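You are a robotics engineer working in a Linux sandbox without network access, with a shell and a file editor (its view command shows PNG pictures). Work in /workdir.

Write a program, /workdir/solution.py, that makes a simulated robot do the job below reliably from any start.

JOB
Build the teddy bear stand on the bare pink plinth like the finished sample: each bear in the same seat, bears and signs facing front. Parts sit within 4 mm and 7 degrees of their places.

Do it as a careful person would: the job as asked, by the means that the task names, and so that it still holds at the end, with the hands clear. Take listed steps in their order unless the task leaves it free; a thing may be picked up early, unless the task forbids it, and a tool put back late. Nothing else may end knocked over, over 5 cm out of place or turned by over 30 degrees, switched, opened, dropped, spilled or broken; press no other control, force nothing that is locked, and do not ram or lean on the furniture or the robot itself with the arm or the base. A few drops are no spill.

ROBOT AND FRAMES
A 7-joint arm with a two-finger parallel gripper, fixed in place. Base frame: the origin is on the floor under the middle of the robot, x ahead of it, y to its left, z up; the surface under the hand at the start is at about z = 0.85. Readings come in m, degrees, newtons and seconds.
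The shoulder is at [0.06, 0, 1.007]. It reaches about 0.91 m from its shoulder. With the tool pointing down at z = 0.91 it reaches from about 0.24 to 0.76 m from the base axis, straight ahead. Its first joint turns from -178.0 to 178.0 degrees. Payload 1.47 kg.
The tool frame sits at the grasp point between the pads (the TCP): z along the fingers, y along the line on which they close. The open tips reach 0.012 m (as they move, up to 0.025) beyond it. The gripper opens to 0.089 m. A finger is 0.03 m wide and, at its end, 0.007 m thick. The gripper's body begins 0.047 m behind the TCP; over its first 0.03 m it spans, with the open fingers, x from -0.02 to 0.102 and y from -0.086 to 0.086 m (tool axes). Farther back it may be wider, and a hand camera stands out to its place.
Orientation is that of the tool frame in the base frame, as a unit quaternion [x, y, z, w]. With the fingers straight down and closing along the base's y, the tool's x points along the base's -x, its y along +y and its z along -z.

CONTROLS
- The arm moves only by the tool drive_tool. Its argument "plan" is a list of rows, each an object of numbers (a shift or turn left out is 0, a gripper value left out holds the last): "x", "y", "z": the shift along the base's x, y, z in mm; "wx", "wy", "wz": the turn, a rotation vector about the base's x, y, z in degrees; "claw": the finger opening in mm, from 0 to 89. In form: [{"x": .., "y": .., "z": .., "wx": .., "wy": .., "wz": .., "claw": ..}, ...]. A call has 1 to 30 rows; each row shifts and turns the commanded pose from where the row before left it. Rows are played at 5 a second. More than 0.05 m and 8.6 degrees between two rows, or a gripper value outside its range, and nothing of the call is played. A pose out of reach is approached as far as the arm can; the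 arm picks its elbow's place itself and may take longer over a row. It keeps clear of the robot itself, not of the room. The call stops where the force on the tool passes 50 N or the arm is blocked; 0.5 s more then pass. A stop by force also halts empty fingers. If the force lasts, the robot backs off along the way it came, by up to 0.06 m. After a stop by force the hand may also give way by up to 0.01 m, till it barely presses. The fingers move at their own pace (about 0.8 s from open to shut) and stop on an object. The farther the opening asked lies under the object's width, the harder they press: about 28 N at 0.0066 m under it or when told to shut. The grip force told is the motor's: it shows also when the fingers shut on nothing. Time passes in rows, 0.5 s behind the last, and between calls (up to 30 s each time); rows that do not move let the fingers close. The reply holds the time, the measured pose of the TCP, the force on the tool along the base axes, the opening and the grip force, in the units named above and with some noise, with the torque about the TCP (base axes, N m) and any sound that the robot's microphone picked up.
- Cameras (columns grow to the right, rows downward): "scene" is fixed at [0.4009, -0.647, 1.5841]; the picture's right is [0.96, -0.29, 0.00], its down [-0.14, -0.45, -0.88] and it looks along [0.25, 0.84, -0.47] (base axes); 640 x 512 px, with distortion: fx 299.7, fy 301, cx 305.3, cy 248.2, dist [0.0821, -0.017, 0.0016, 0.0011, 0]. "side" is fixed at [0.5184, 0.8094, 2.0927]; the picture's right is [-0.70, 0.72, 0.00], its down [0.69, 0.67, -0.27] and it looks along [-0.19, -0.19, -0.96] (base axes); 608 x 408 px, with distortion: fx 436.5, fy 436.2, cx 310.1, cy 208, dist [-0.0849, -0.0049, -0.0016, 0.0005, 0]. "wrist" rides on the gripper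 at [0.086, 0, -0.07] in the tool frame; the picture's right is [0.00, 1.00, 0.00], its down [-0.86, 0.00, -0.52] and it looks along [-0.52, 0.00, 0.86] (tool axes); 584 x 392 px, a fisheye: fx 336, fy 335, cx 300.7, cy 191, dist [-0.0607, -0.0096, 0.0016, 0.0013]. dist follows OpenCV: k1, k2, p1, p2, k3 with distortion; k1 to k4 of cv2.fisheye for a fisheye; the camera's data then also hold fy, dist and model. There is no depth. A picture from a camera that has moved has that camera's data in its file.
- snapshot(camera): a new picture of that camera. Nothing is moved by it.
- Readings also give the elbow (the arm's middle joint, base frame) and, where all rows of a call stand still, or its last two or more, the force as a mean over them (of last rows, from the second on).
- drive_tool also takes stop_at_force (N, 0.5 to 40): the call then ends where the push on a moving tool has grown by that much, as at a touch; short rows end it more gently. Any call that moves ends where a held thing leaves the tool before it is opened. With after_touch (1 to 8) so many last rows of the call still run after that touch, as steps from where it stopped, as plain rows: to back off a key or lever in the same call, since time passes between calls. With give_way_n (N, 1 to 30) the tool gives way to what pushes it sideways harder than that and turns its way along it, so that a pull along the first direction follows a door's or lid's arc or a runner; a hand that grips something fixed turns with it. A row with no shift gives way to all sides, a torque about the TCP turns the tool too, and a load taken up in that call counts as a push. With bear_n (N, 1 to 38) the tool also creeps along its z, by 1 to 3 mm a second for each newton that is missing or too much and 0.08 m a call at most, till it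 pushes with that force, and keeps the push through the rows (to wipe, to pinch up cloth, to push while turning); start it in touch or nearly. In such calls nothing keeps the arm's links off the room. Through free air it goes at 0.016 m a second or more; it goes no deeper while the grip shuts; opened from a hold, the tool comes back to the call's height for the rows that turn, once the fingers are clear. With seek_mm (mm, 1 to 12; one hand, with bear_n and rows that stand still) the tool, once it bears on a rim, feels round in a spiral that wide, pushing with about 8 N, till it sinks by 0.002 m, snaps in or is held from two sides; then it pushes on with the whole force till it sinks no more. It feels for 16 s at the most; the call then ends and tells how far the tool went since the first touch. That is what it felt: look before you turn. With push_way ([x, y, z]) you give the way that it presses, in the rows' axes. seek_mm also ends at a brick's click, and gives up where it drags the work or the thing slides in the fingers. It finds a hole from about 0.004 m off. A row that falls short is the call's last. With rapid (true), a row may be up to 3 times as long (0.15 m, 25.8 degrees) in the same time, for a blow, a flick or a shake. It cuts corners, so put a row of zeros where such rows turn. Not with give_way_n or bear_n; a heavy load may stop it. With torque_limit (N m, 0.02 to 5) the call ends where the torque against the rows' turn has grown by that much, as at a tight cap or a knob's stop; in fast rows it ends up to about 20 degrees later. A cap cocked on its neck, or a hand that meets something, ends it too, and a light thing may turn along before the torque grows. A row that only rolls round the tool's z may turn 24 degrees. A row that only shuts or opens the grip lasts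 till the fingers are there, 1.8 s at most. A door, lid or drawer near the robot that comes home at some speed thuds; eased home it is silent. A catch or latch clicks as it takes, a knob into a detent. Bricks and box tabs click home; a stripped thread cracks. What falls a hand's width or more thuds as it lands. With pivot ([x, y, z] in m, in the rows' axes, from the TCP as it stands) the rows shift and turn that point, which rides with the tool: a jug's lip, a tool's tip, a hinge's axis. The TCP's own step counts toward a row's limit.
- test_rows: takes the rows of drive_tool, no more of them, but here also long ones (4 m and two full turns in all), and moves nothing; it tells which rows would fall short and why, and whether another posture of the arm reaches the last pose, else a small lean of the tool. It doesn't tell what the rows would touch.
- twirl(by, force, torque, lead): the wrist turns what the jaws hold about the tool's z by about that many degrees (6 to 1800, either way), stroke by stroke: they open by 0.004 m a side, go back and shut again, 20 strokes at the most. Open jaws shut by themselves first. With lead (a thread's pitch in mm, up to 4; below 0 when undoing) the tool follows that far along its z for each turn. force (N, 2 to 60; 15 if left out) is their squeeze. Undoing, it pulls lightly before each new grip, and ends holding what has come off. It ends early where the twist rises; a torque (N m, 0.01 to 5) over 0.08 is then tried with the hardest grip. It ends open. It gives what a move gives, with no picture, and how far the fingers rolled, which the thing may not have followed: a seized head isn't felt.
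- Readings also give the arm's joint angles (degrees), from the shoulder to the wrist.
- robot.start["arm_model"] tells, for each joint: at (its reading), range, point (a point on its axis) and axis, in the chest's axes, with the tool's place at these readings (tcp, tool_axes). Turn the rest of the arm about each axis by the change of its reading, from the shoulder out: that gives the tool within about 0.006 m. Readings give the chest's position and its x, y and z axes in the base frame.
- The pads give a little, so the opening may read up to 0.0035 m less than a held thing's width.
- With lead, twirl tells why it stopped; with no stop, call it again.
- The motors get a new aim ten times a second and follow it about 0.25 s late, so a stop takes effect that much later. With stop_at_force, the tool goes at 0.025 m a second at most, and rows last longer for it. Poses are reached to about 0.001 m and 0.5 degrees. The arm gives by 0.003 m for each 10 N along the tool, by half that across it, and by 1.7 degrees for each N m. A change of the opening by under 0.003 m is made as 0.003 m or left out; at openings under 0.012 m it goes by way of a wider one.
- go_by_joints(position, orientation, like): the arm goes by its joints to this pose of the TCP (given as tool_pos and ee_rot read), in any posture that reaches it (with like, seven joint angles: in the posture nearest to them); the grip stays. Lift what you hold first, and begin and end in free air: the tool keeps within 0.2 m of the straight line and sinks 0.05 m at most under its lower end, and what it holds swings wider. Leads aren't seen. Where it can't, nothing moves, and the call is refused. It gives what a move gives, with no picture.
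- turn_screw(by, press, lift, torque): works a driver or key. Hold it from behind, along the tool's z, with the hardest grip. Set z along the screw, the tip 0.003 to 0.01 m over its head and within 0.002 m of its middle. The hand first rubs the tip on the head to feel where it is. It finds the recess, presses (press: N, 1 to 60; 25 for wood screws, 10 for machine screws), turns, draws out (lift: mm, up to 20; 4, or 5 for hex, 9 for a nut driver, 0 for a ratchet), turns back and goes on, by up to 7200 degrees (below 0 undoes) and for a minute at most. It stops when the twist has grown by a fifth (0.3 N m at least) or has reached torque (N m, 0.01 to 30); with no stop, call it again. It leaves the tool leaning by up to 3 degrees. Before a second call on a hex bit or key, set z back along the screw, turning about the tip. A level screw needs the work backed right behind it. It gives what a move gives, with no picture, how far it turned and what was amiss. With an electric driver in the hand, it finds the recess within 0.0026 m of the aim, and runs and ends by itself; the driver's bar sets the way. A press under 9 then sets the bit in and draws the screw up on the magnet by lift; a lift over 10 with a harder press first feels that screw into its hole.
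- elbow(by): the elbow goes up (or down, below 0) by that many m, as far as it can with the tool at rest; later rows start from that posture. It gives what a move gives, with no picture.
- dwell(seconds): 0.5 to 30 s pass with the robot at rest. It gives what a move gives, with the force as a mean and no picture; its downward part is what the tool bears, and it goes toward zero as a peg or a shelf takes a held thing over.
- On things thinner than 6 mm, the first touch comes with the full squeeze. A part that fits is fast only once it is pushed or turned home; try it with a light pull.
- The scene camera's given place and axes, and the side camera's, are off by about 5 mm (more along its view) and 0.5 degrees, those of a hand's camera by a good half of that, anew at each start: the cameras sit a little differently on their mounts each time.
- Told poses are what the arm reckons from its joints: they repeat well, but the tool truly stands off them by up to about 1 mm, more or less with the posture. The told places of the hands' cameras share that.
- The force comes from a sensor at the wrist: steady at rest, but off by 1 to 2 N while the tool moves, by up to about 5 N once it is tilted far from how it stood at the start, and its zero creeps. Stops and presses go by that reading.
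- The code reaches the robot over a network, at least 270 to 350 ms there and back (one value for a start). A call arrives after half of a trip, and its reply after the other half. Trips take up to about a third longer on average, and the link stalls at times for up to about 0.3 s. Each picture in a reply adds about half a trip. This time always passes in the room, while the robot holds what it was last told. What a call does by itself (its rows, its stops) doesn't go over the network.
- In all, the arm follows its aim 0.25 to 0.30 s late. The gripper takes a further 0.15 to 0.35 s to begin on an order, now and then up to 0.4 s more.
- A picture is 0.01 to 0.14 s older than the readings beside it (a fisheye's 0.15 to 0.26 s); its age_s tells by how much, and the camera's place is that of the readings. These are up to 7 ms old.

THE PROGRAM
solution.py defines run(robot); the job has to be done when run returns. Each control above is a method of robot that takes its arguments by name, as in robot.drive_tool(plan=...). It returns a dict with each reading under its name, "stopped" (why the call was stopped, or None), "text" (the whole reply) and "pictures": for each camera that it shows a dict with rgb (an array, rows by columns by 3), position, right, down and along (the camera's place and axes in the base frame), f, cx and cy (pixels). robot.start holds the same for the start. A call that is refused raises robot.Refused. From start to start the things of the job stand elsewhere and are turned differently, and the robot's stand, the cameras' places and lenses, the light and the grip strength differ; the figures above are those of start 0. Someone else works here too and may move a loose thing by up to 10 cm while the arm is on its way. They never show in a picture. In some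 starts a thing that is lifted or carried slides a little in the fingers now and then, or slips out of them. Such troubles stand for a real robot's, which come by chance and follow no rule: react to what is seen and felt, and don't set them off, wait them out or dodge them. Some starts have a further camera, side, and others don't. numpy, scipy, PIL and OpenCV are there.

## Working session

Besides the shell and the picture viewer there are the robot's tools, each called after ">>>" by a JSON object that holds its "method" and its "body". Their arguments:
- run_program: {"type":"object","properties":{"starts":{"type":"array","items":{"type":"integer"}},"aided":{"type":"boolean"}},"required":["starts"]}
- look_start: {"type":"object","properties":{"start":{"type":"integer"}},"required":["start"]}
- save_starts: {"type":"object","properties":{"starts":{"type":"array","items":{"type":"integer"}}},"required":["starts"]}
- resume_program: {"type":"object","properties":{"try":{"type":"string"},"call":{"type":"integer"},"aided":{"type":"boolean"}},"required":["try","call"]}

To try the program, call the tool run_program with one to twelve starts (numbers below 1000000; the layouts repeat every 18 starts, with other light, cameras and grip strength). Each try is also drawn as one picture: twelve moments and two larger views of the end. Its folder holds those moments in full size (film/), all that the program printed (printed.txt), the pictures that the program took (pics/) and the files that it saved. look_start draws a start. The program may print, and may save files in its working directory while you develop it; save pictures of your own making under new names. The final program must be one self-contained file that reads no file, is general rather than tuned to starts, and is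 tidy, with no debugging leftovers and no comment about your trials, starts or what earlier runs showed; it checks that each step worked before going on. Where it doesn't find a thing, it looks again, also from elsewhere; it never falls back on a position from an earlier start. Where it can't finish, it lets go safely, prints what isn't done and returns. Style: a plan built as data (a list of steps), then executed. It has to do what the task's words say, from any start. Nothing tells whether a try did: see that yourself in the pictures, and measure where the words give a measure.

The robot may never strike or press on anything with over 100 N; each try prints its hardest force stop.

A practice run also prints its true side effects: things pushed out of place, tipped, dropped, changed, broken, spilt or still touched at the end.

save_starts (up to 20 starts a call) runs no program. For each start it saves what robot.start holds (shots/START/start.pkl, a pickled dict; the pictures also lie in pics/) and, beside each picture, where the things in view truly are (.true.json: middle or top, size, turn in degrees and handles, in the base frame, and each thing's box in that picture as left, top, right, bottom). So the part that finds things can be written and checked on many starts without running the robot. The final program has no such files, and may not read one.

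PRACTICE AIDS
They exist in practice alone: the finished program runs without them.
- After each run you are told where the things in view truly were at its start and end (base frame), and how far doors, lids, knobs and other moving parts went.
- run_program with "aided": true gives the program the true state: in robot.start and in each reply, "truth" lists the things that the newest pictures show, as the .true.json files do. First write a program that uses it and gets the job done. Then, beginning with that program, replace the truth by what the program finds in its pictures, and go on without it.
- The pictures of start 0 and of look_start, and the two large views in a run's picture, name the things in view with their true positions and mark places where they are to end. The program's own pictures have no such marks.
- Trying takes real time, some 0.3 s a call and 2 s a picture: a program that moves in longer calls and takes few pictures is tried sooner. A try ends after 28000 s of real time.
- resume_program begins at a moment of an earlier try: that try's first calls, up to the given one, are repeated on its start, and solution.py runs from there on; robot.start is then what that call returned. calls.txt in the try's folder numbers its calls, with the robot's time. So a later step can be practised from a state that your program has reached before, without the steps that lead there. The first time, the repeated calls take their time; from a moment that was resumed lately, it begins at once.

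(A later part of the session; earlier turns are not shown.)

View /tmp/side_0.png

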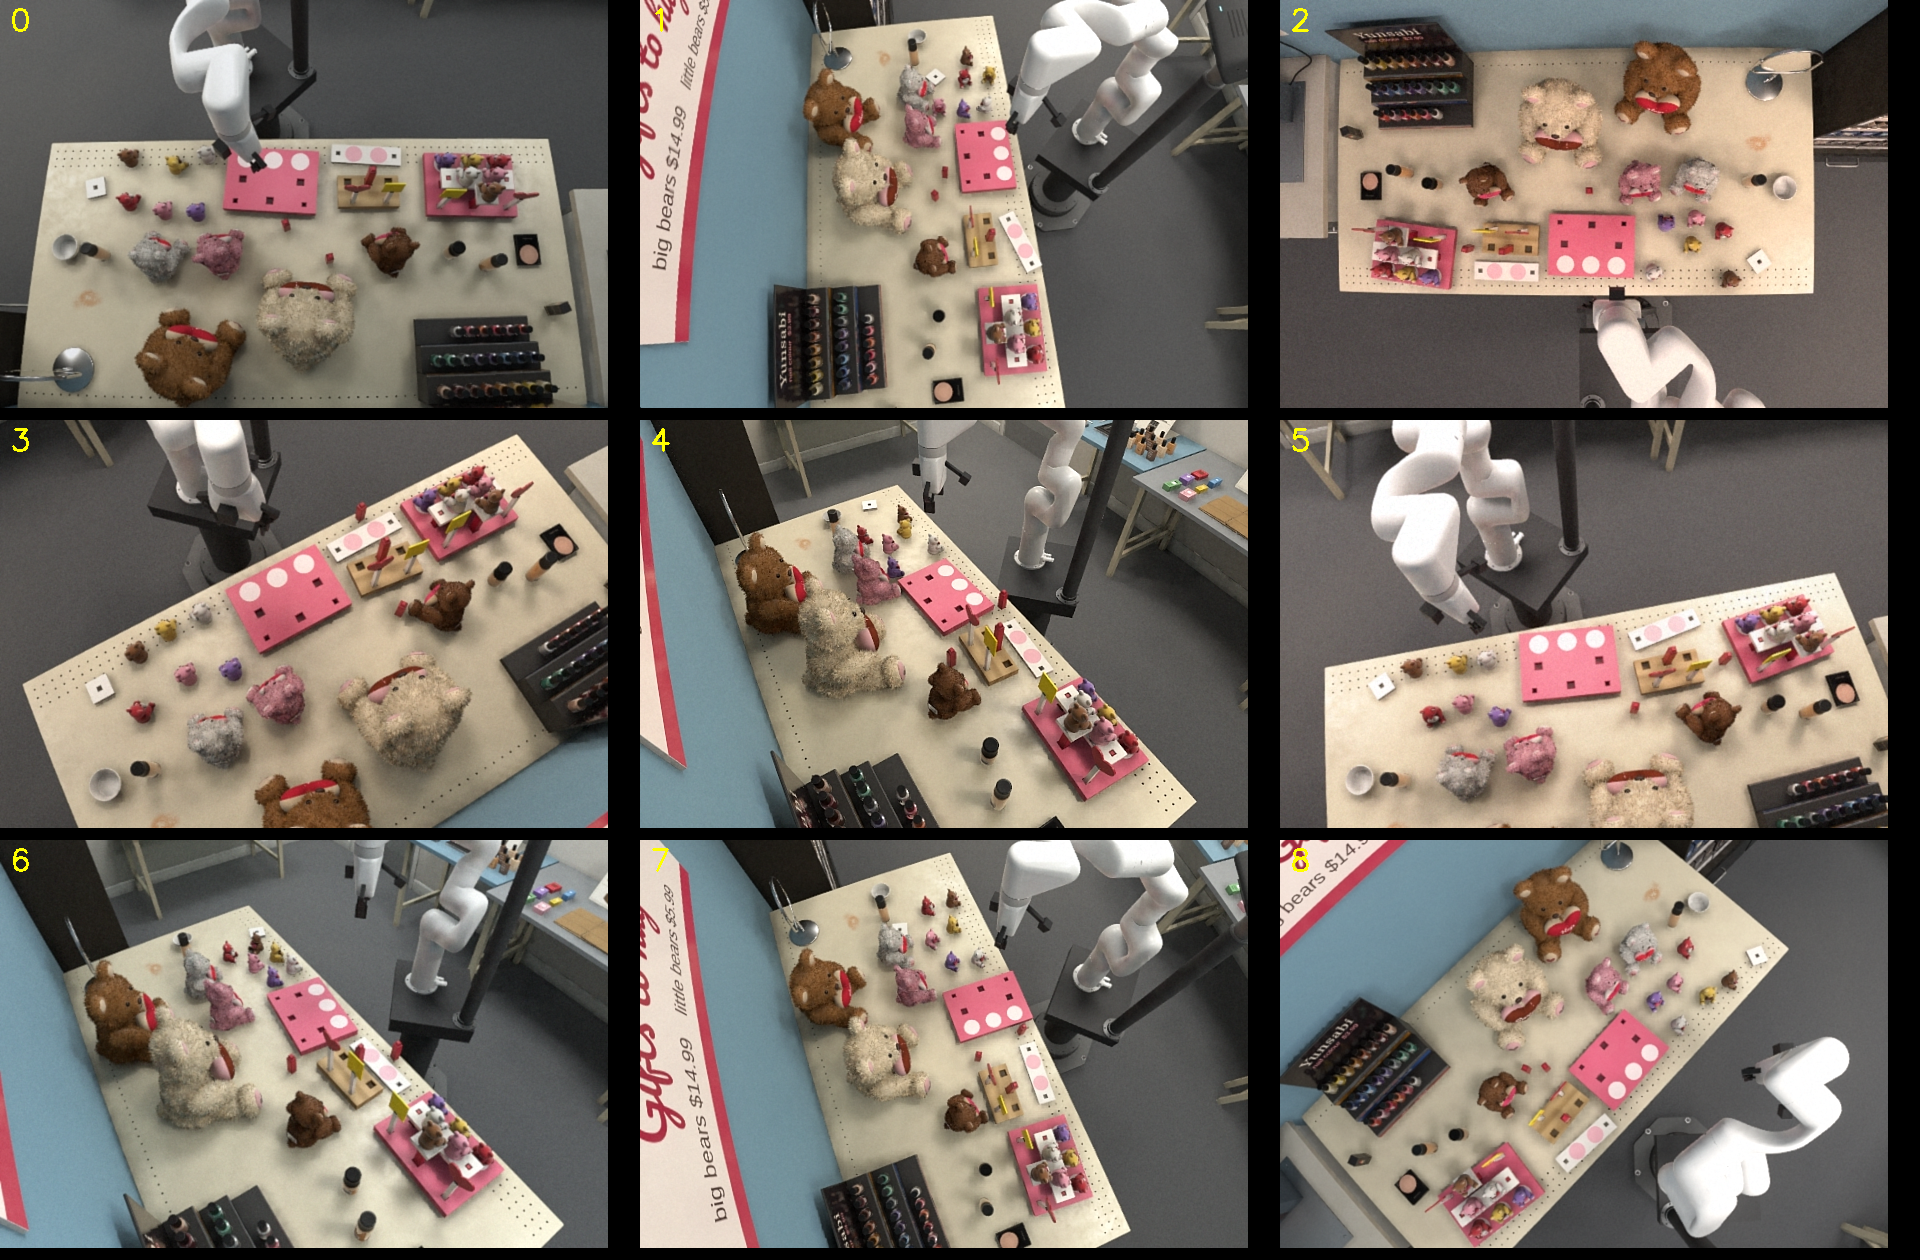

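View /tmp/scene_0.png

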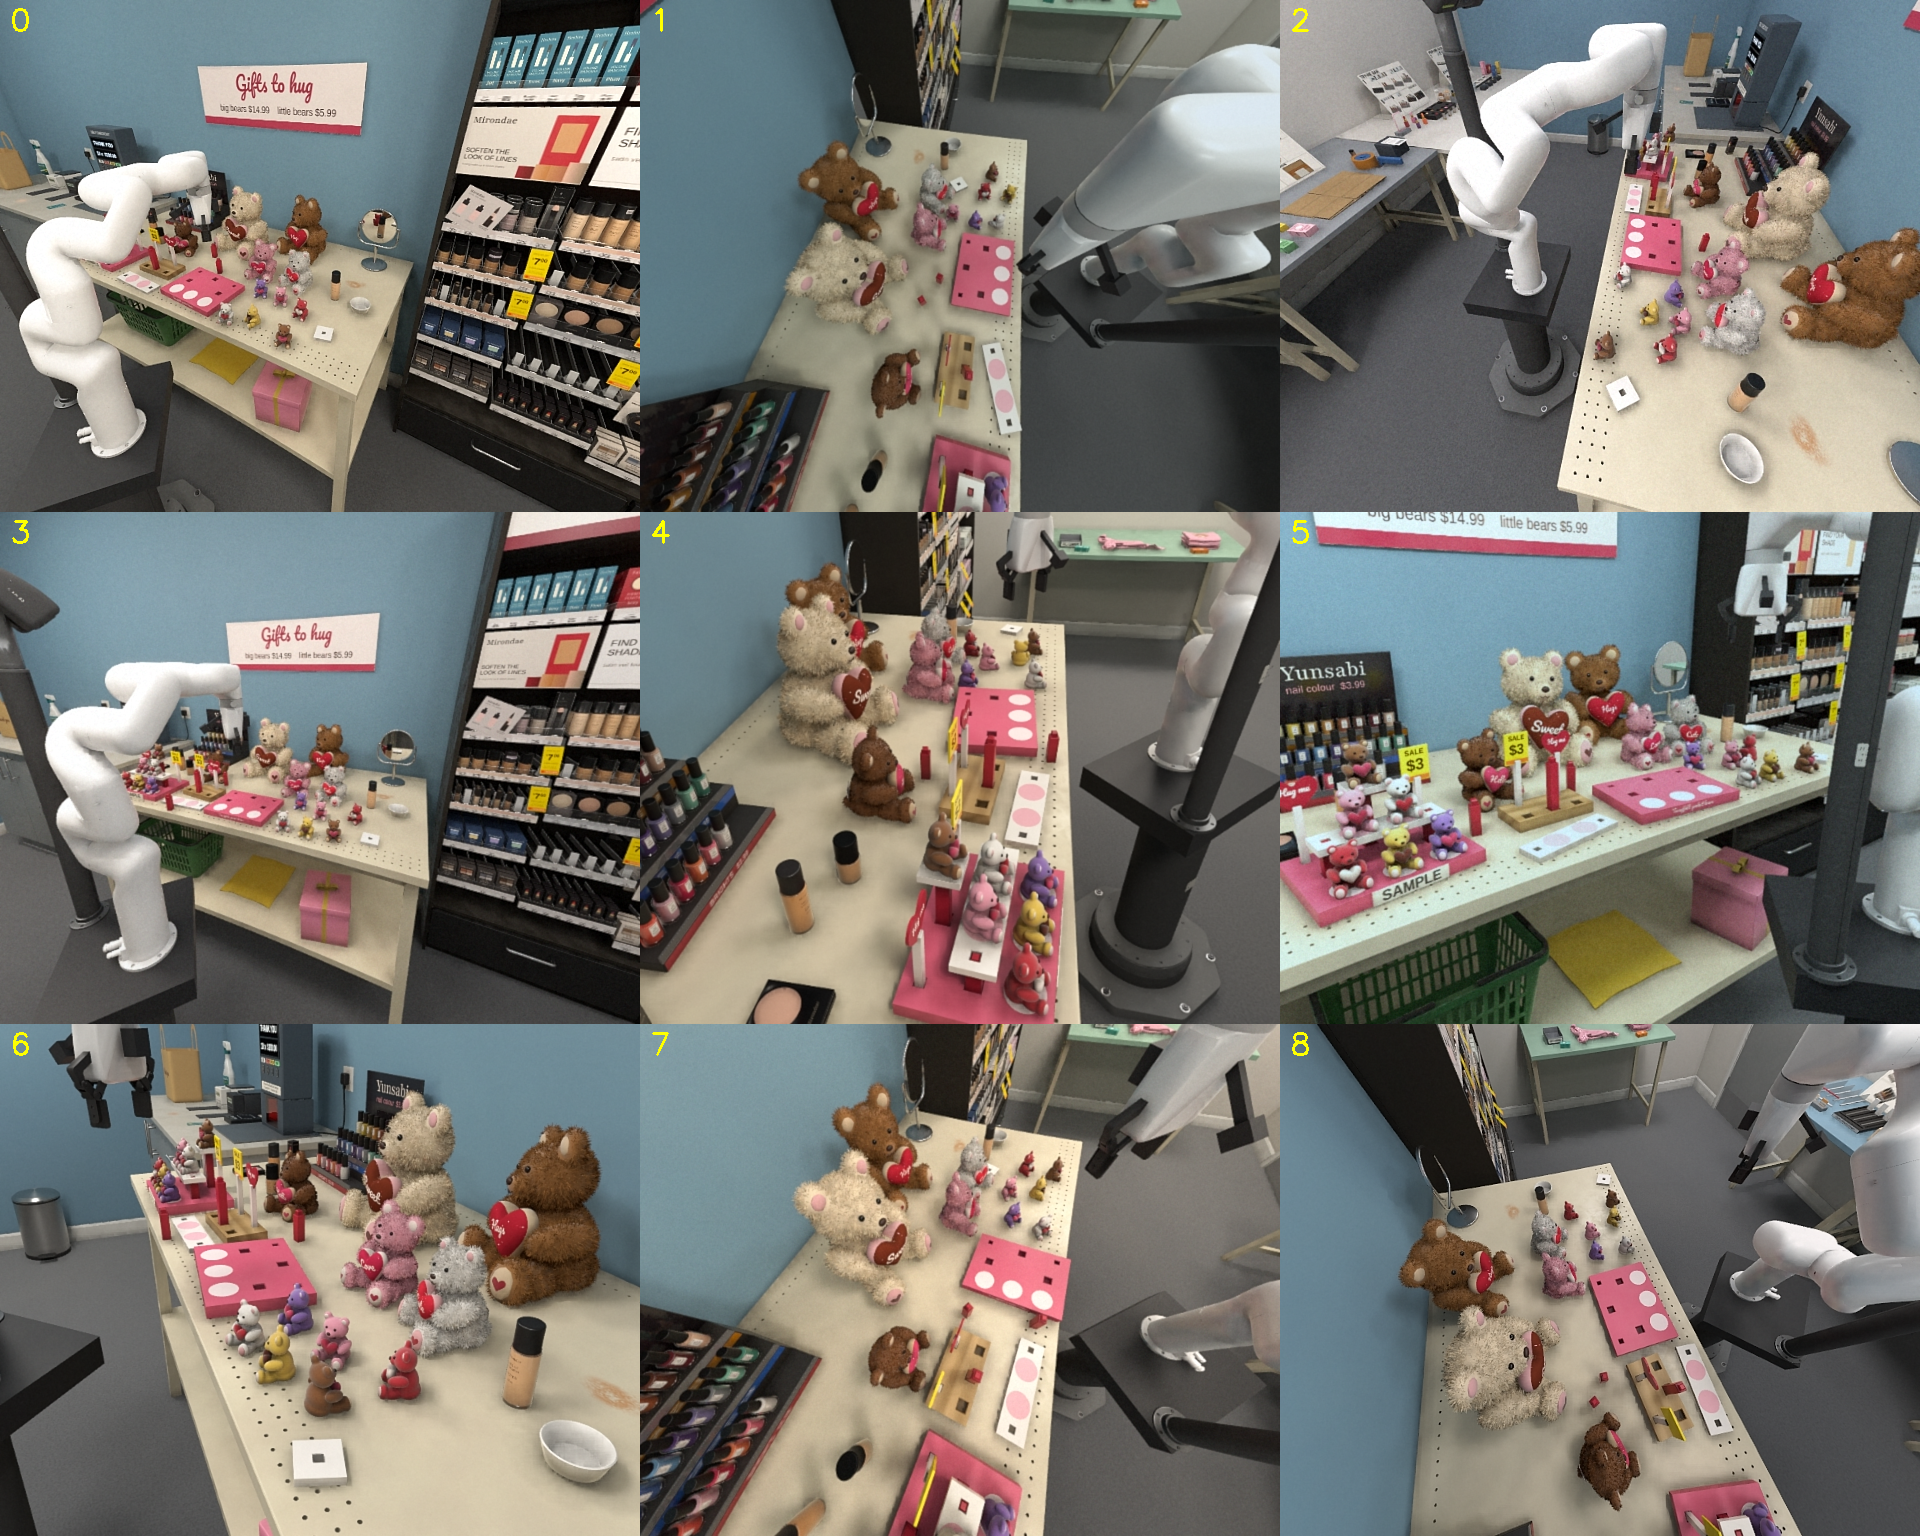

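View /tmp/side_1.png

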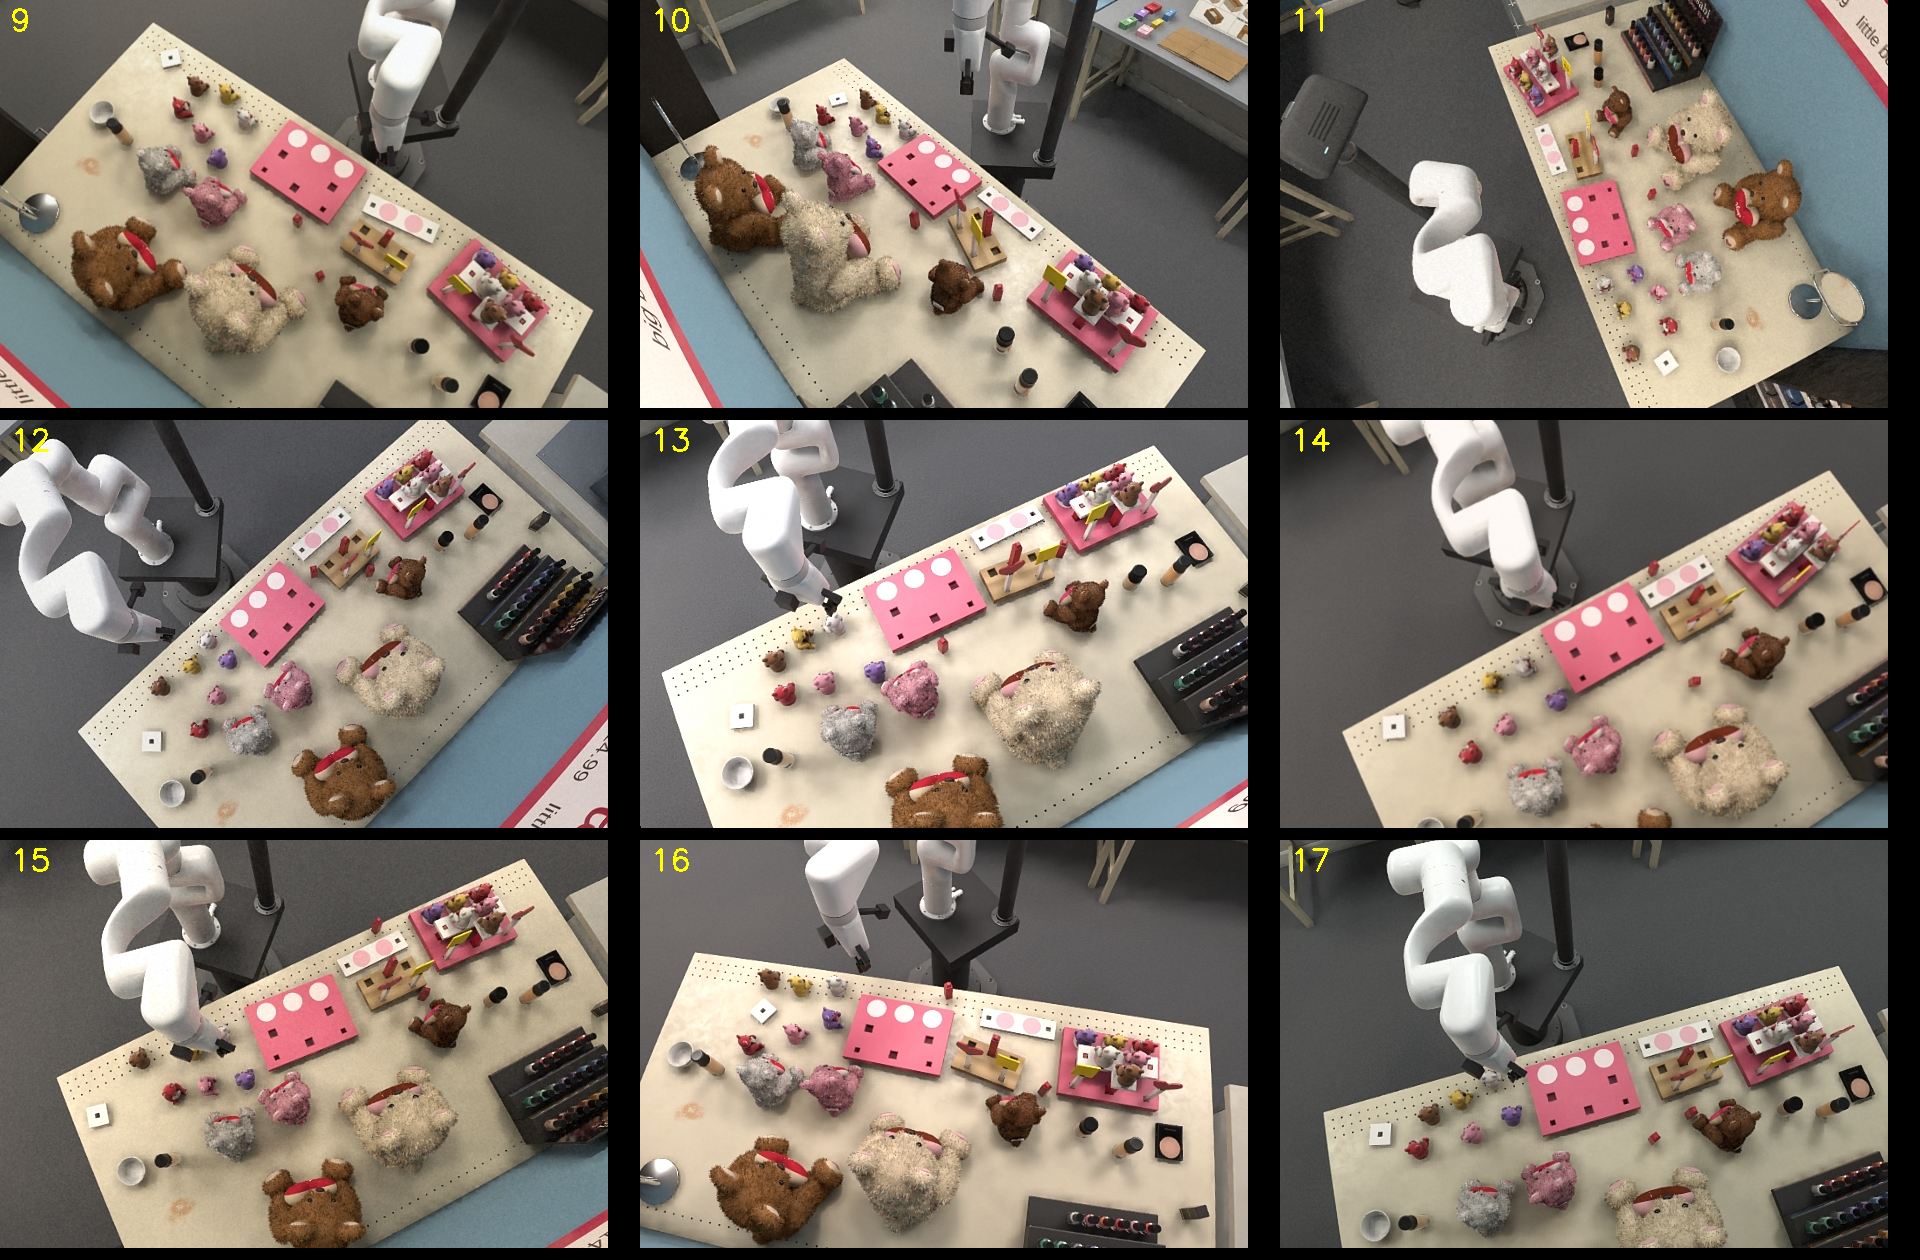

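```bash
cd /workdir; cat > /tmp/t.py <<'E'
import json,pickle,glob,numpy as np
for s in range(18):
    st=pickle.load(open(f'shots/{s}/start.pkl','rb'))
    seen={}
    for f in glob.glob(f'shots/{s}/pics/*.true.json'):
        for t in json.load(open(f))['things']:
            seen[(t['name'],tuple(t['centre']))]=t
    out=[]
    for k,t in sorted(seen.items()):
        if 'little' in k[0]: continue
        c=t['centre']
        out.append(f"{k[0].replace('bear stand ','').replace('pocket ','')}({c[0]:.2f},{c[1]:.2f},r{np.hypot(c[0]-.06,c[1]):.2f},{t.get('yaw'):.0f}{'' if not t.get('tilt') else ' T%d'%t['tilt']})")
    print(s,'side' in st['pictures'],st['tool_pos'],' '.join(out))
E
python3 /tmp/t.py; cat shots/*/pics/*.true.json | grep -o '"name": "[a-z ]*"' | sort | uniq -c
```

```text
0 True [0.3352, 0.4156, 1.1192] plinth(0.29,0.43,r0.49,-49) heart sign(0.17,0.65,r0.66,-45) long step(0.03,0.58,r0.58,-49) bear(0.37,0.24,r0.39,-29) bear(0.45,0.20,r0.44,-79) bear(0.51,0.35,r0.57,-26) bear(0.54,0.07,r0.48,-31) bear(0.57,0.28,r0.58,-25) bear(0.63,0.18,r0.60,-53) sale sign(0.10,0.72,r0.72,-45) short post(0.34,0.72,r0.77,58) short post(0.35,0.56,r0.64,158) square step(0.67,0.07,r0.62,59) tall post(0.09,0.64,r0.64,-45)
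1 True [0.2232, 0.4055, 1.1957] plinth(0.30,0.41,r0.48,-46) heart sign(0.18,0.66,r0.67,-45) long step(0.02,0.59,r0.59,-26) bear(0.42,0.25,r0.44,93) bear(0.48,0.32,r0.52,-49) bear(0.49,0.13,r0.45,-156) bear(0.56,0.37,r0.62,-136) bear(0.56,0.20,r0.54,-117) bear(0.62,0.11,r0.57,-51) post holder(0.13,0.67,r0.68,-45) sale sign(0.12,0.73,r0.73,-45) short post(0.34,0.65,r0.71,-3) short post(0.37,0.56,r0.64,-151) square step(0.67,0.26,r0.66,-6) tall post(0.11,0.65,r0.66,-45)
2 True [0.3789, 0.0994, 1.2009] plinth(0.48,0.17,r0.45,-92) heart sign(0.53,0.37,r0.60,-93) long step(0.40,0.44,r0.56,-92) bear(0.37,-0.27,r0.41,-85) bear(0.40,-0.03,r0.34,-63) bear(0.48,-0.15,r0.45,-88) bear(0.53,-0.25,r0.53,-78) bear(0.55,-0.07,r0.50,80) bear(0.57,-0.16,r0.53,-83) sale sign(0.54,0.47,r0.67,-93) short post(0.47,0.56,r0.70,-108) short post(0.65,0.17,r0.62,0) square step(0.43,-0.36,r0.52,-55) tall post(0.47,0.42,r0.59,-93)
3 True [0.3496, 0.3029, 1.1475] plinth(0.39,0.40,r0.52,-45) heart sign(0.29,0.61,r0.65,-52) long step(0.15,0.55,r0.56,-44) bear(0.49,0.20,r0.47,-26) bear(0.55,0.13,r0.51,-55) bear(0.61,0.32,r0.64,-42) bear(0.63,0.07,r0.58,-28) bear(0.65,0.22,r0.63,-41) bear(0.77,0.14,r0.72,-80) post holder(0.24,0.62,r0.65,-52) sale sign(0.23,0.68,r0.70,-52) short post(0.10,0.52,r0.53,-35) short post(0.34,0.69,r0.74,169) square step(0.74,0.01,r0.68,-134) tall post(0.21,0.61,r0.63,-52)
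4 True [0.3743, 0.2641, 1.1324] plinth(0.31,0.39,r0.46,-41) heart sign(0.19,0.57,r0.58,-50) long step(0.03,0.53,r0.53,-50) bear(0.41,0.17,r0.38,-27) bear(0.51,0.32,r0.55,-45) bear(0.54,0.10,r0.49,42) bear(0.57,0.20,r0.55,-14) bear(0.57,0.02,r0.51,-31) bear(0.68,0.18,r0.64,-39) sale sign(0.13,0.64,r0.64,-50) short post(0.12,0.38,r0.39,55) short post(0.23,0.64,r0.66,51) square step(0.74,-0.04,r0.68,-153) tall post(0.11,0.57,r0.57,-50)
5 True [0.3924, 0.2449, 1.1983] plinth(0.28,0.43,r0.48,-50) heart sign(0.20,0.66,r0.68,-45) long step(0.04,0.60,r0.60,146) bear(0.40,0.23,r0.41,-26) bear(0.45,0.17,r0.43,-41) bear(0.51,0.36,r0.57,-65) bear(0.53,0.26,r0.54,-47) bear(0.54,0.07,r0.48,-34) bear(0.60,0.21,r0.58,142) sale sign(0.13,0.73,r0.73,-45) short post(0.03,0.79,r0.79,35) short post(0.29,0.65,r0.69,-157) square step(0.63,0.03,r0.57,-108) tall post(0.12,0.65,r0.66,-45)
6 True [0.3061, 0.2078, 1.177] plinth(0.43,0.36,r0.51,-52) heart sign(0.33,0.57,r0.63,-42) long step(0.19,0.52,r0.53,-44) bear(0.53,0.15,r0.50,-28) bear(0.58,0.23,r0.57,-48) bear(0.61,0.10,r0.56,-68) bear(0.67,0.17,r0.63,-13) bear(0.70,0.06,r0.64,144) bear(0.78,0.14,r0.73,-81) sale sign(0.26,0.63,r0.66,-42) short post(0.15,0.47,r0.48,40) short post(0.43,0.58,r0.69,-35) square step(0.73,-0.03,r0.67,-154) tall post(0.25,0.56,r0.59,-42)
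7 True [0.3964, 0.2389, 1.1834] plinth(0.38,0.33,r0.47,-137) heart sign(0.28,0.59,r0.63,-49) long step(0.14,0.49,r0.49,-50) bear(0.48,0.17,r0.46,-85) bear(0.57,0.23,r0.55,-78) bear(0.62,0.08,r0.57,-44) bear(0.67,0.17,r0.64,-88) bear(0.68,-0.03,r0.62,-36) bear(0.75,0.04,r0.69,-62) sale sign(0.22,0.66,r0.68,-49) short post(0.24,0.37,r0.42,49) short post(0.34,0.52,r0.59,106) square step(0.81,0.17,r0.77,28) tall post(0.20,0.59,r0.60,-49)
8 True [0.3196, 0.0121, 1.1841] plinth(0.41,0.34,r0.49,-43) heart sign(0.30,0.53,r0.58,-40) long step(0.15,0.46,r0.46,-49) bear(0.52,0.15,r0.48,-25) bear(0.60,0.22,r0.59,-49) bear(0.62,0.05,r0.56,-78) bear(0.66,0.15,r0.62,-18) bear(0.67,-0.04,r0.61,-10) bear(0.79,0.11,r0.73,-27) sale sign(0.23,0.59,r0.62,-40) short post(0.39,0.64,r0.72,-112) short post(0.39,0.58,r0.67,-50) square step(0.76,-0.14,r0.72,19) tall post(0.23,0.52,r0.54,-40)
9 True [0.2327, 0.4002, 1.166] plinth(0.38,0.33,r0.46,-45) heart sign(0.29,0.58,r0.62,-44) long step(0.15,0.51,r0.51,-35) bear(0.53,0.14,r0.49,-44) bear(0.58,0.05,r0.52,-51) bear(0.63,0.25,r0.62,41) bear(0.66,0.17,r0.63,-42) bear(0.67,0.01,r0.61,-35) bear(0.72,0.08,r0.66,-76) post holder(0.23,0.59,r0.61,-44) sale sign(0.22,0.65,r0.66,-44) short post(0.40,0.63,r0.72,-163) short post(0.43,0.47,r0.60,-49) square step(0.74,-0.11,r0.69,-85) tall post(0.21,0.57,r0.59,-44)
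10 True [0.1908, 0.3416, 1.2095] plinth(0.29,0.37,r0.43,-45) heart sign(0.20,0.56,r0.58,-64) long step(0.05,0.49,r0.50,-44) bear(0.39,0.19,r0.38,-26) bear(0.47,0.12,r0.43,-76) bear(0.48,0.28,r0.51,-70) bear(0.54,0.05,r0.48,-31) bear(0.55,0.18,r0.52,-14) bear(0.68,0.14,r0.63,-39) post holder(0.14,0.59,r0.60,-64) sale sign(0.15,0.65,r0.66,-64) short post(0.09,0.76,r0.76,-173) short post(0.32,0.55,r0.61,-119) square step(0.65,0.03,r0.59,-155) tall post(0.12,0.58,r0.58,-64)
11 True [0.3202, 0.0151, 1.2029] plinth(0.40,0.38,r0.51,-53) heart sign(0.31,0.58,r0.63,-52) long step(0.13,0.57,r0.58,-46) bear(0.50,0.19,r0.48,40) bear(0.59,0.27,r0.59,-39) bear(0.59,0.14,r0.55,-50) bear(0.67,0.03,r0.61,-46) bear(0.68,0.24,r0.66,-19) bear(0.74,0.15,r0.70,-49) sale sign(0.25,0.66,r0.68,-52) short post(0.43,0.68,r0.77,36) short post(0.54,0.54,r0.72,132) square step(0.78,0.04,r0.72,146) tall post(0.23,0.58,r0.61,-52)
12 True [0.4274, 0.1664, 1.1559] plinth(0.31,0.43,r0.50,-42) heart sign(0.19,0.65,r0.66,-45) long step(0.04,0.58,r0.58,-46) bear(0.40,0.24,r0.41,-24) bear(0.46,0.30,r0.50,-54) bear(0.48,0.19,r0.46,-51) bear(0.54,0.10,r0.49,-37) bear(0.56,0.27,r0.57,-33) bear(0.66,0.23,r0.65,-71) sale sign(0.12,0.72,r0.72,-45) short post(0.18,0.72,r0.73,-83) short post(0.18,0.55,r0.57,-74) square step(0.70,0.08,r0.65,2) tall post(0.11,0.64,r0.65,-45) tester cap(0.79,0.25,r0.77,-45)
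13 True [0.468, 0.2574, 1.1164] plinth(0.29,0.44,r0.49,-46) heart sign(0.20,0.64,r0.65,-50) long step(0.01,0.59,r0.59,-44) bear(0.43,0.24,r0.44,-20) bear(0.49,0.17,r0.47,-148) bear(0.52,0.38,r0.60,-54) bear(0.57,0.13,r0.52,-44) bear(0.58,0.27,r0.59,-45) bear(0.64,0.19,r0.61,-47) sale sign(0.14,0.71,r0.71,-50) short post(0.05,0.75,r0.75,94) short post(0.41,0.52,r0.63,-121) square step(0.72,0.10,r0.67,113) tall post(0.13,0.63,r0.64,-50)
14 True [0.3484, 0.2772, 1.1232] plinth(0.33,0.43,r0.51,-45) heart sign(0.24,0.65,r0.67,-46) long step(0.12,0.59,r0.59,-44) bear(0.46,0.26,r0.48,-128) bear(0.52,0.36,r0.59,-47) bear(0.52,0.19,r0.50,-170) bear(0.62,0.26,r0.61,-20) bear(0.64,0.11,r0.59,-37) bear(0.71,0.19,r0.68,-21) sale sign(0.18,0.71,r0.72,-46) short post(0.11,0.51,r0.52,-132) short post(0.38,0.69,r0.76,-166) square step(0.70,-0.03,r0.64,-68) tall post(0.17,0.64,r0.65,-46)
15 True [0.4641, 0.264, 1.1704] plinth(0.28,0.42,r0.47,-49) heart sign(0.14,0.62,r0.62,-46) long step(0.01,0.55,r0.55,-44) bear(0.38,0.22,r0.39,-31) bear(0.45,0.16,r0.42,-80) bear(0.48,0.33,r0.53,-50) bear(0.52,0.03,r0.46,-27) bear(0.53,0.23,r0.53,-152) bear(0.58,0.15,r0.54,160) sale sign(0.08,0.69,r0.69,-46) short post(-0.06,0.54,r0.55,151) short post(0.10,0.72,r0.72,-177) square step(0.71,-0.03,r0.65,-57) tall post(0.07,0.61,r0.61,-46)
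16 True [0.47, 0.2529, 1.117] plinth(0.46,0.39,r0.55,-47) heart sign(0.36,0.57,r0.65,-58) long step(0.17,0.55,r0.56,-47) bear(0.52,0.15,r0.49,-29) bear(0.59,0.24,r0.58,-107) bear(0.61,0.09,r0.56,-41) bear(0.67,0.02,r0.61,-23) bear(0.69,0.22,r0.67,-62) bear(0.81,0.17,r0.77,-76) sale sign(0.31,0.65,r0.70,-58) short post(0.24,0.74,r0.76,-180) short post(0.27,0.36,r0.42,164) square step(0.74,0.09,r0.68,-166) tall post(0.28,0.58,r0.62,-58)
17 True [0.3859, 0.2917, 1.1425] plinth(0.28,0.44,r0.49,-45) heart sign(0.17,0.66,r0.67,-42) long step(0.03,0.60,r0.61,-46) bear(0.38,0.21,r0.38,-50) bear(0.44,0.31,r0.49,-56) bear(0.47,0.17,r0.44,-76) bear(0.53,0.25,r0.53,-3) bear(0.54,0.12,r0.50,-34) bear(0.63,0.14,r0.59,-46) sale sign(0.10,0.73,r0.73,-42) short post(0.21,0.73,r0.74,140) short post(0.32,0.67,r0.72,65) square step(0.65,0.03,r0.59,32) tall post(0.09,0.65,r0.65,-42)
     54 "name": "bear stand plinth"
     54 "name": "heart sign"
     63 "name": "little teddy bear"
     54 "name": "long step"
    324 "name": "pocket bear"
     12 "name": "post holder"
     54 "name": "sale sign"
    108 "name": "short post"
     54 "name": "square step"
     54 "name": "tall post"
      3 "name": "tester cap"
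```

>>> {"method": "look_start", "body": {"start": 7}}

```text
clock: 0.0
tool_pos: [0.3964, 0.2389, 1.1834]
ee_rot: [-0.001, 1.0, 0.0, 0.001]
ft_force: [0.0, 0.0, 0.0]
torque: [0.0, 0.0, 0.0]
opening: 0.0887
grasp_force: 0.1
joint angles: [36.5, -8.5, -1.0, 90.3, -0.2, 98.1, -144.6]
elbow: [0.0672, 0.0039, 1.3049]
chest position: [0.0002, -0.0, 1.0068]
chest axes: [[1.0, 0.0004, 0.0], [-0.0004, 1.0, 0.0], [0.0, 0.0, 1.0]]
pictures: runs/002_start7/pics/000_scene.png, runs/002_start7/pics/000_wrist.png, runs/002_start7/pics/000_side.png
```

```bash
cd /workdir; cat > solution.py <<'E'
import numpy as np, pickle, json
from scipy.spatial.transform import Rotation as R

def down(yaw, pitch=0.0):
    # yaw: direction in which the camera looks
    return R.from_euler('z', yaw, degrees=True)*R.from_euler('y', 180+pitch, degrees=True)

def run(robot):
    s=robot.start
    print(s.keys())
    log=[]
    cur=[np.array(s['tool_pos']), R.from_quat(s['ee_rot'])]
    def move(p, rot):
        p=np.array(p,float)
        d=p-cur[0]; w=(rot*cur[1].inv()).as_rotvec(degrees=True)
        n=max(1,int(np.ceil(max(np.linalg.norm(d)/0.04,np.linalg.norm(w)/8))))
        row=dict(x=d[0]*1000/n,y=d[1]*1000/n,z=d[2]*1000/n,wx=w[0]/n,wy=w[1]/n,wz=w[2]/n)
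        r=robot.drive_tool(plan=[row]*n)
        cur[0]=p;cur[1]=rot
        print('want',p,'got',r['tool_pos'],r['joint angles'],r['stopped'],list(r['pictures']),r['clock'])
        return r
    def snap():
        r=robot.snapshot(camera='wrist'); log.append(r); return r
    T={t['name']:t for t in s['truth']}
    print(s['truth'])
    pl=np.array(T['bear stand plinth']['centre']); yaw=T['bear stand plinth']['yaw']
    u=np.array([np.cos(np.radians(yaw)),np.sin(np.radians(yaw)),0]); v=np.array([-u[1],u[0],0]); z=np.array([0,0,1.])
    r=move(pl+0.25*z,down(yaw+90)); print(r['text']); r=snap(); print(r['text'])
    print(robot.test_rows(plan=[dict(x=400,y=300)]))
    move(pl+0.12*z+0.02*v,down(yaw+90)); snap()
    move(pl+0.25*z-0.28*u,down(yaw+90)); snap()
    move(pl+0.22*z-0.28*u-0.12*v,down(yaw+90)); snap()
    move(pl+0.3*z-0.55*u-0.05*v,down(yaw+90)); snap()
    move(pl+0.24*z-0.55*u-0.15*v,down(yaw+90,-15)); snap()
    move(pl+0.3*z,down(yaw+90)); 
    move(pl+0.25*z+0.3*u,down(yaw+90)); snap()
    move(pl+0.13*z+0.3*u-0.1*v,down(yaw+90)); snap()
    pickle.dump(log,open('log.pkl','wb'))
E
```

```text
(no output)
```

>>> {"method": "run_program", "body": {"starts": [0], "aided": true}}

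```text
start 0: the program ran to its end; ended at 25 s after 18 calls; force stops 0; side effects: none; picture: runs/003_start0/film.png
truly, at the start (base frame, m): bear stand plinth middle [0.286, 0.435, 0.863], turned -49.0 degrees; short post middle [0.338, 0.719, 0.887], turned 58.0 degrees; short post middle [0.355, 0.565, 0.887], turned 158.0 degrees; tall post middle [0.092, 0.643, 0.92], turned -45.0 degrees; long step middle [0.028, 0.578, 0.856], turned -49.0 degrees; square step middle [0.674, 0.068, 0.856], turned 59.0 degrees; heart sign middle [0.169, 0.651, 0.936], turned -45.0 degrees; sale sign middle [0.101, 0.719, 0.943], turned -45.0 degrees; pocket bear middle [0.538, 0.075, 0.887], turned -31.0 degrees; pocket bear middle [0.572, 0.277, 0.887], turned -25.0 degrees; pocket bear middle [0.367, 0.237, 0.887], turned -29.0 degrees; pocket bear middle [0.627, 0.182, 0.887], turned -53.0 degrees; pocket bear middle [0.454, 0.196, 0.887], turned -79.0 degrees; pocket bear middle [0.507, 0.349, 0.887], turned -26.0 degrees; little teddy bear middle [0.539, 0.495, 0.907]; little teddy bear middle [0.671, 0.378, 0.907]
truly, at the end (base frame, m): bear stand plinth middle [0.286, 0.435, 0.863], turned -49.0 degrees; short post middle [0.338, 0.719, 0.887], turned 58.0 degrees; short post middle [0.355, 0.565, 0.887], turned 158.0 degrees; tall post middle [0.092, 0.643, 0.92], turned -45.0 degrees; long step middle [0.028, 0.578, 0.856], turned -49.0 degrees; square step middle [0.674, 0.068, 0.856], turned 59.0 degrees; heart sign middle [0.169, 0.651, 0.936], turned -45.0 degrees; sale sign middle [0.101, 0.719, 0.943], turned -45.0 degrees; pocket bear middle [0.538, 0.075, 0.887], turned -31.0 degrees; pocket bear middle [0.572, 0.277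, 0.887], turned -25.0 degrees; pocket bear middle [0.367, 0.237, 0.887], turned -29.0 degrees; pocket bear middle [0.627, 0.182, 0.887], turned -53.0 degrees; pocket bear middle [0.454, 0.196, 0.887], turned -79.0 degrees; pocket bear middle [0.507, 0.349, 0.887], turned -26.0 degrees; sample dish middle [0.849, 0.156, 0.865], turned -45.0 degrees; tester cap middle [0.785, 0.247, 0.951], turned -45.0 degrees
e': 'heart sign', 'centre': [0.169, 0.651, 0.936], 'size': [0.07, 0.012, 0.161], 'yaw': -45.0, 'tilt': 0, 'foot_top_z': [0.856, 1.017]}, {'name': 'sale sign', 'centre': [0.101, 0.719, 0.943], 'size': [0.054, 0.012, 0.174], 'yaw': -45.0, 'tilt': 0, 'foot_top_z': [0.856, 1.03]}, {'name': 'pocket bear', 'centre': [0.538, 0.075, 0.887], 'size': [0.056, 0.056, 0.073], 'yaw': -31.0, 'tilt': 0, 'foot_top_z': [0.85, 0.923]}, {'name': 'pocket bear', 'centre': [0.572, 0.277, 0.887], 'size': [0.056, 0.056, 0.073], 'yaw': -25.0, 'tilt': 0, 'foot_top_z': [0.85, 0.923]}, {'name': 'pocket bear', 'centre': [0.367, 0.237, 0.887], 'size': [0.056, 0.056, 0.073], 'yaw': -29.0, 'tilt': 0, 'foot_top_z': [0.85, 0.923]}, {'name': 'pocket bear', 'centre': [0.627, 0.182, 0.887], 'size': [0.056, 0.056, 0.073], 'yaw': -53.0, 'tilt': 0, 'foot_top_z': [0.85, 0.923]}, {'name': 'pocket bear', 'centre': [0.454, 0.196, 0.887], 'size': [0.056, 0.056, 0.073], 'yaw': -79.0, 'tilt': 0, 'foot_top_z': [0.85, 0.923]}, {'name': 'pocket bear', 'centre': [0.507, 0.349, 0.887], 'size': [0.056, 0.056, 0.073], 'yaw': -26.0, 'tilt': 0, 'foot_top_z': [0.85, 0.923]}, {'name': 'little teddy bear', 'centre': [0.539, 0.495, 0.907], 'corners': [[0.591, 0.518, 0.864], [0.548, 0.551, 0.864], [0.458, 0.478, 0.864], [0.546, 0.412, 0.864]], 'top_z': 1.011}, {'name': 'post holder', 'centre': [0.112, 0.662, 0.862], 'size': [0.18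, 0.096, 0.024], 'yaw': -45.0, 'tilt': 0, 'foot_top_z': [0.85, 0.874]}], 'pictures': {}}
want [0.30109419 0.44812118 0.983     ] got [0.3009, 0.4482, 0.9836] [55.9, 6.9, 6.2, 105.9, -0.8, 67.2, -158.6] None [] 4.4
want [0.10230347 0.64631868 1.113     ] got [0.1219, 0.6259, 1.0993] [82.3, 49.0, 9.6, 21.9, -7.7, 109.4, -134.9] None [] 7.6
want [0.01173832 0.5675916  1.083     ] got [0.0323, 0.5471, 1.0694] [84.3, 14.3, 10.4, 82.4, -2.7, 83.5, -126.3] None [] 9.9
want [-0.11256794  0.81728732  1.163     ] got [-0.008, 0.628, 1.0955] [93.1, 46.6, 11.0, 27.3, -8.3, 106.4, -122.6] None [] 12.1
want [-0.1880389   0.75168141  1.103     ] got [-0.0836, 0.5614, 1.0352] [98.3, 15.6, 13.3, 88.6, -18.5, 71.9, -104.8] None [] 14.4
want [0.286 0.435 1.163] got [0.3903, 0.2455, 1.0953] [80.1, -16.4, -36.8, 109.0, -9.8, 84.5, -175.6] None [] 18.7
want [0.48281771 0.20858713 1.113     ] got [0.5868, 0.0192, 1.0463] [134.6, -81.5, -53.7, 85.8, -82.7, 126.6, -175.4] None [] 22.1
want [0.40734675 0.14298122 0.993     ] got [0.511, -0.0462, 0.9265] [111.4, -100.4, -58.2, 117.2, -85.1, 122.9, -174.0] None [] 24.2
```

```bash
cd /workdir; ls runs/003_start0 runs/003_start0/pics; cat runs/003_start0/calls.txt | cut -c1-200; grep -v "^\[{'name" runs/003_start0/printed.txt | cut -c1-700 | head -50; python3 -c "
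import cv2,numpy as np,glob
fs=sorted(glob.glob('runs/003_start0/pics/*wrist.png'))
ims=[cv2.imread(f) for f in fs]
print(fs)
while len(ims)%3: ims.append(ims[0]*0)
cv2.imwrite('/tmp/m.png',np.vstack([np.hstack(ims[i:i+3]) for i in range(0,len(ims),3)]))
"
```

```text
runs/003_start0:
calls.txt
film
film.png
log.pkl
pics
printed.txt
solution.py

runs/003_start0/pics:
000_scene.json
000_scene.png
000_side.json
000_side.png
000_wrist.json
000_wrist.png
002_wrist.json
002_wrist.png
005_wrist.json
005_wrist.png
008_wrist.json
008_wrist.png
010_wrist.json
010_wrist.png
012_wrist.json
012_wrist.png
015_wrist.json
015_wrist.png
019_wrist.json
019_wrist.png
021_wrist.json
021_wrist.png
1 1.9 s drive_tool
2 2.2 s snapshot
3 2.7 s test_rows
4 4.4 s drive_tool
5 4.7 s snapshot
6 7.6 s drive_tool
7 7.9 s snapshot
8 9.9 s drive_tool
9 10.3 s snapshot
10 12.1 s drive_tool
11 12.4 s snapshot
12 14.4 s drive_tool
13 14.7 s snapshot
14 18.7 s drive_tool
15 22.1 s drive_tool
16 22.4 s snapshot
17 24.2 s drive_tool
18 24.6 s snapshot
dict_keys(['stopped', 'text', 'clock', 'tool_pos', 'ee_rot', 'ft_force', 'torque', 'opening', 'grasp_force', 'joint angles', 'elbow', 'chest position', 'chest axes', 'truth', 'pictures', 'arm_model'])
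want [0.286 0.435 1.113] got [0.2859, 0.4353, 1.1129] [57.4, 3.2, 5.5, 89.2, -0.4, 87.6, -158.2] None [] 1.9
clock: 1.9
tool_pos: [0.2859, 0.4353, 1.1129]
ee_rot: [-0.351, 0.936, -0.001, 0.0]
ft_force: [-0.5, -0.1, -0.3]
torque: [0.02, -0.07, 0.0]
opening: 0.0889
grasp_force: 0.1
joint angles: [57.4, 3.2, 5.5, 89.2, -0.4, 87.6, -158.2]
elbow: [0.0931, 0.0611, 1.2969]
joints allow a turn about the tool's z of: [330.0, -10.0]
chest position: [0.0001, -0.0, 1.0071]
chest axes: [[1.0, 0.0, 0.0], [0.0, 1.0, 0.0], [0.0, 0.0, 1.0]]
taken
{'stopped': None, 'text': 'would fall short: row 1 (row 1: the arm is stretched; short by 0.358 m and 0.0 degrees; no clear posture reaches the last pose from here)', 'would fall short': 'row 1 (row 1: the arm is stretched; short by 0.358 m and 0.0 degrees; no clear posture reaches the last pose from here)', 'truth': [{'name': 'bear stand plinth', 'centre': [0.286, 0.435, 0.863], 'size': [0.27, 0.194, 0.026], 'yaw': -49.0, 'tilt': 0, 'foot_top_z': [0.85, 0.876]}, {'name': 'short post', 'centre': [0.338, 0.719, 0.887], 'size': [0.02, 0.02, 0.074], 'yaw': 58.0, 'tilt': 0, 'foot_top_z': [0.85, 0.924]}, {'name': 'short post', 'centre': [0.355, 0.565, 0.887], 'size': [0.02, 0.02, 0.074], 'yaw': 1
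want [0.30109419 0.44812118 0.983     ] got [0.3009, 0.4482, 0.9836] [55.9, 6.9, 6.2, 105.9, -0.8, 67.2, -158.6] None [] 4.4
want [0.10230347 0.64631868 1.113     ] got [0.1219, 0.6259, 1.0993] [82.3, 49.0, 9.6, 21.9, -7.7, 109.4, -134.9] None [] 7.6
want [0.01173832 0.5675916  1.083     ] got [0.0323, 0.5471, 1.0694] [84.3, 14.3, 10.4, 82.4, -2.7, 83.5, -126.3] None [] 9.9
want [-0.11256794  0.81728732  1.163     ] got [-0.008, 0.628, 1.0955] [93.1, 46.6, 11.0, 27.3, -8.3, 106.4, -122.6] None [] 12.1
want [-0.1880389   0.75168141  1.103     ] got [-0.0836, 0.5614, 1.0352] [98.3, 15.6, 13.3, 88.6, -18.5, 71.9, -104.8] None [] 14.4
want [0.286 0.435 1.163] got [0.3903, 0.2455, 1.0953] [80.1, -16.4, -36.8, 109.0, -9.8, 84.5, -175.6] None [] 18.7
want [0.48281771 0.20858713 1.113     ] got [0.5868, 0.0192, 1.0463] [134.6, -81.5, -53.7, 85.8, -82.7, 126.6, -175.4] None [] 22.1
want [0.40734675 0.14298122 0.993     ] got [0.511, -0.0462, 0.9265] [111.4, -100.4, -58.2, 117.2, -85.1, 122.9, -174.0] None [] 24.2
['runs/003_start0/pics/000_wrist.png', 'runs/003_start0/pics/002_wrist.png', 'runs/003_start0/pics/005_wrist.png', 'runs/003_start0/pics/008_wrist.png', 'runs/003_start0/pics/010_wrist.png', 'runs/003_start0/pics/012_wrist.png', 'runs/003_start0/pics/015_wrist.png', 'runs/003_start0/pics/019_wrist.png', 'runs/003_start0/pics/021_wrist.png']
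```

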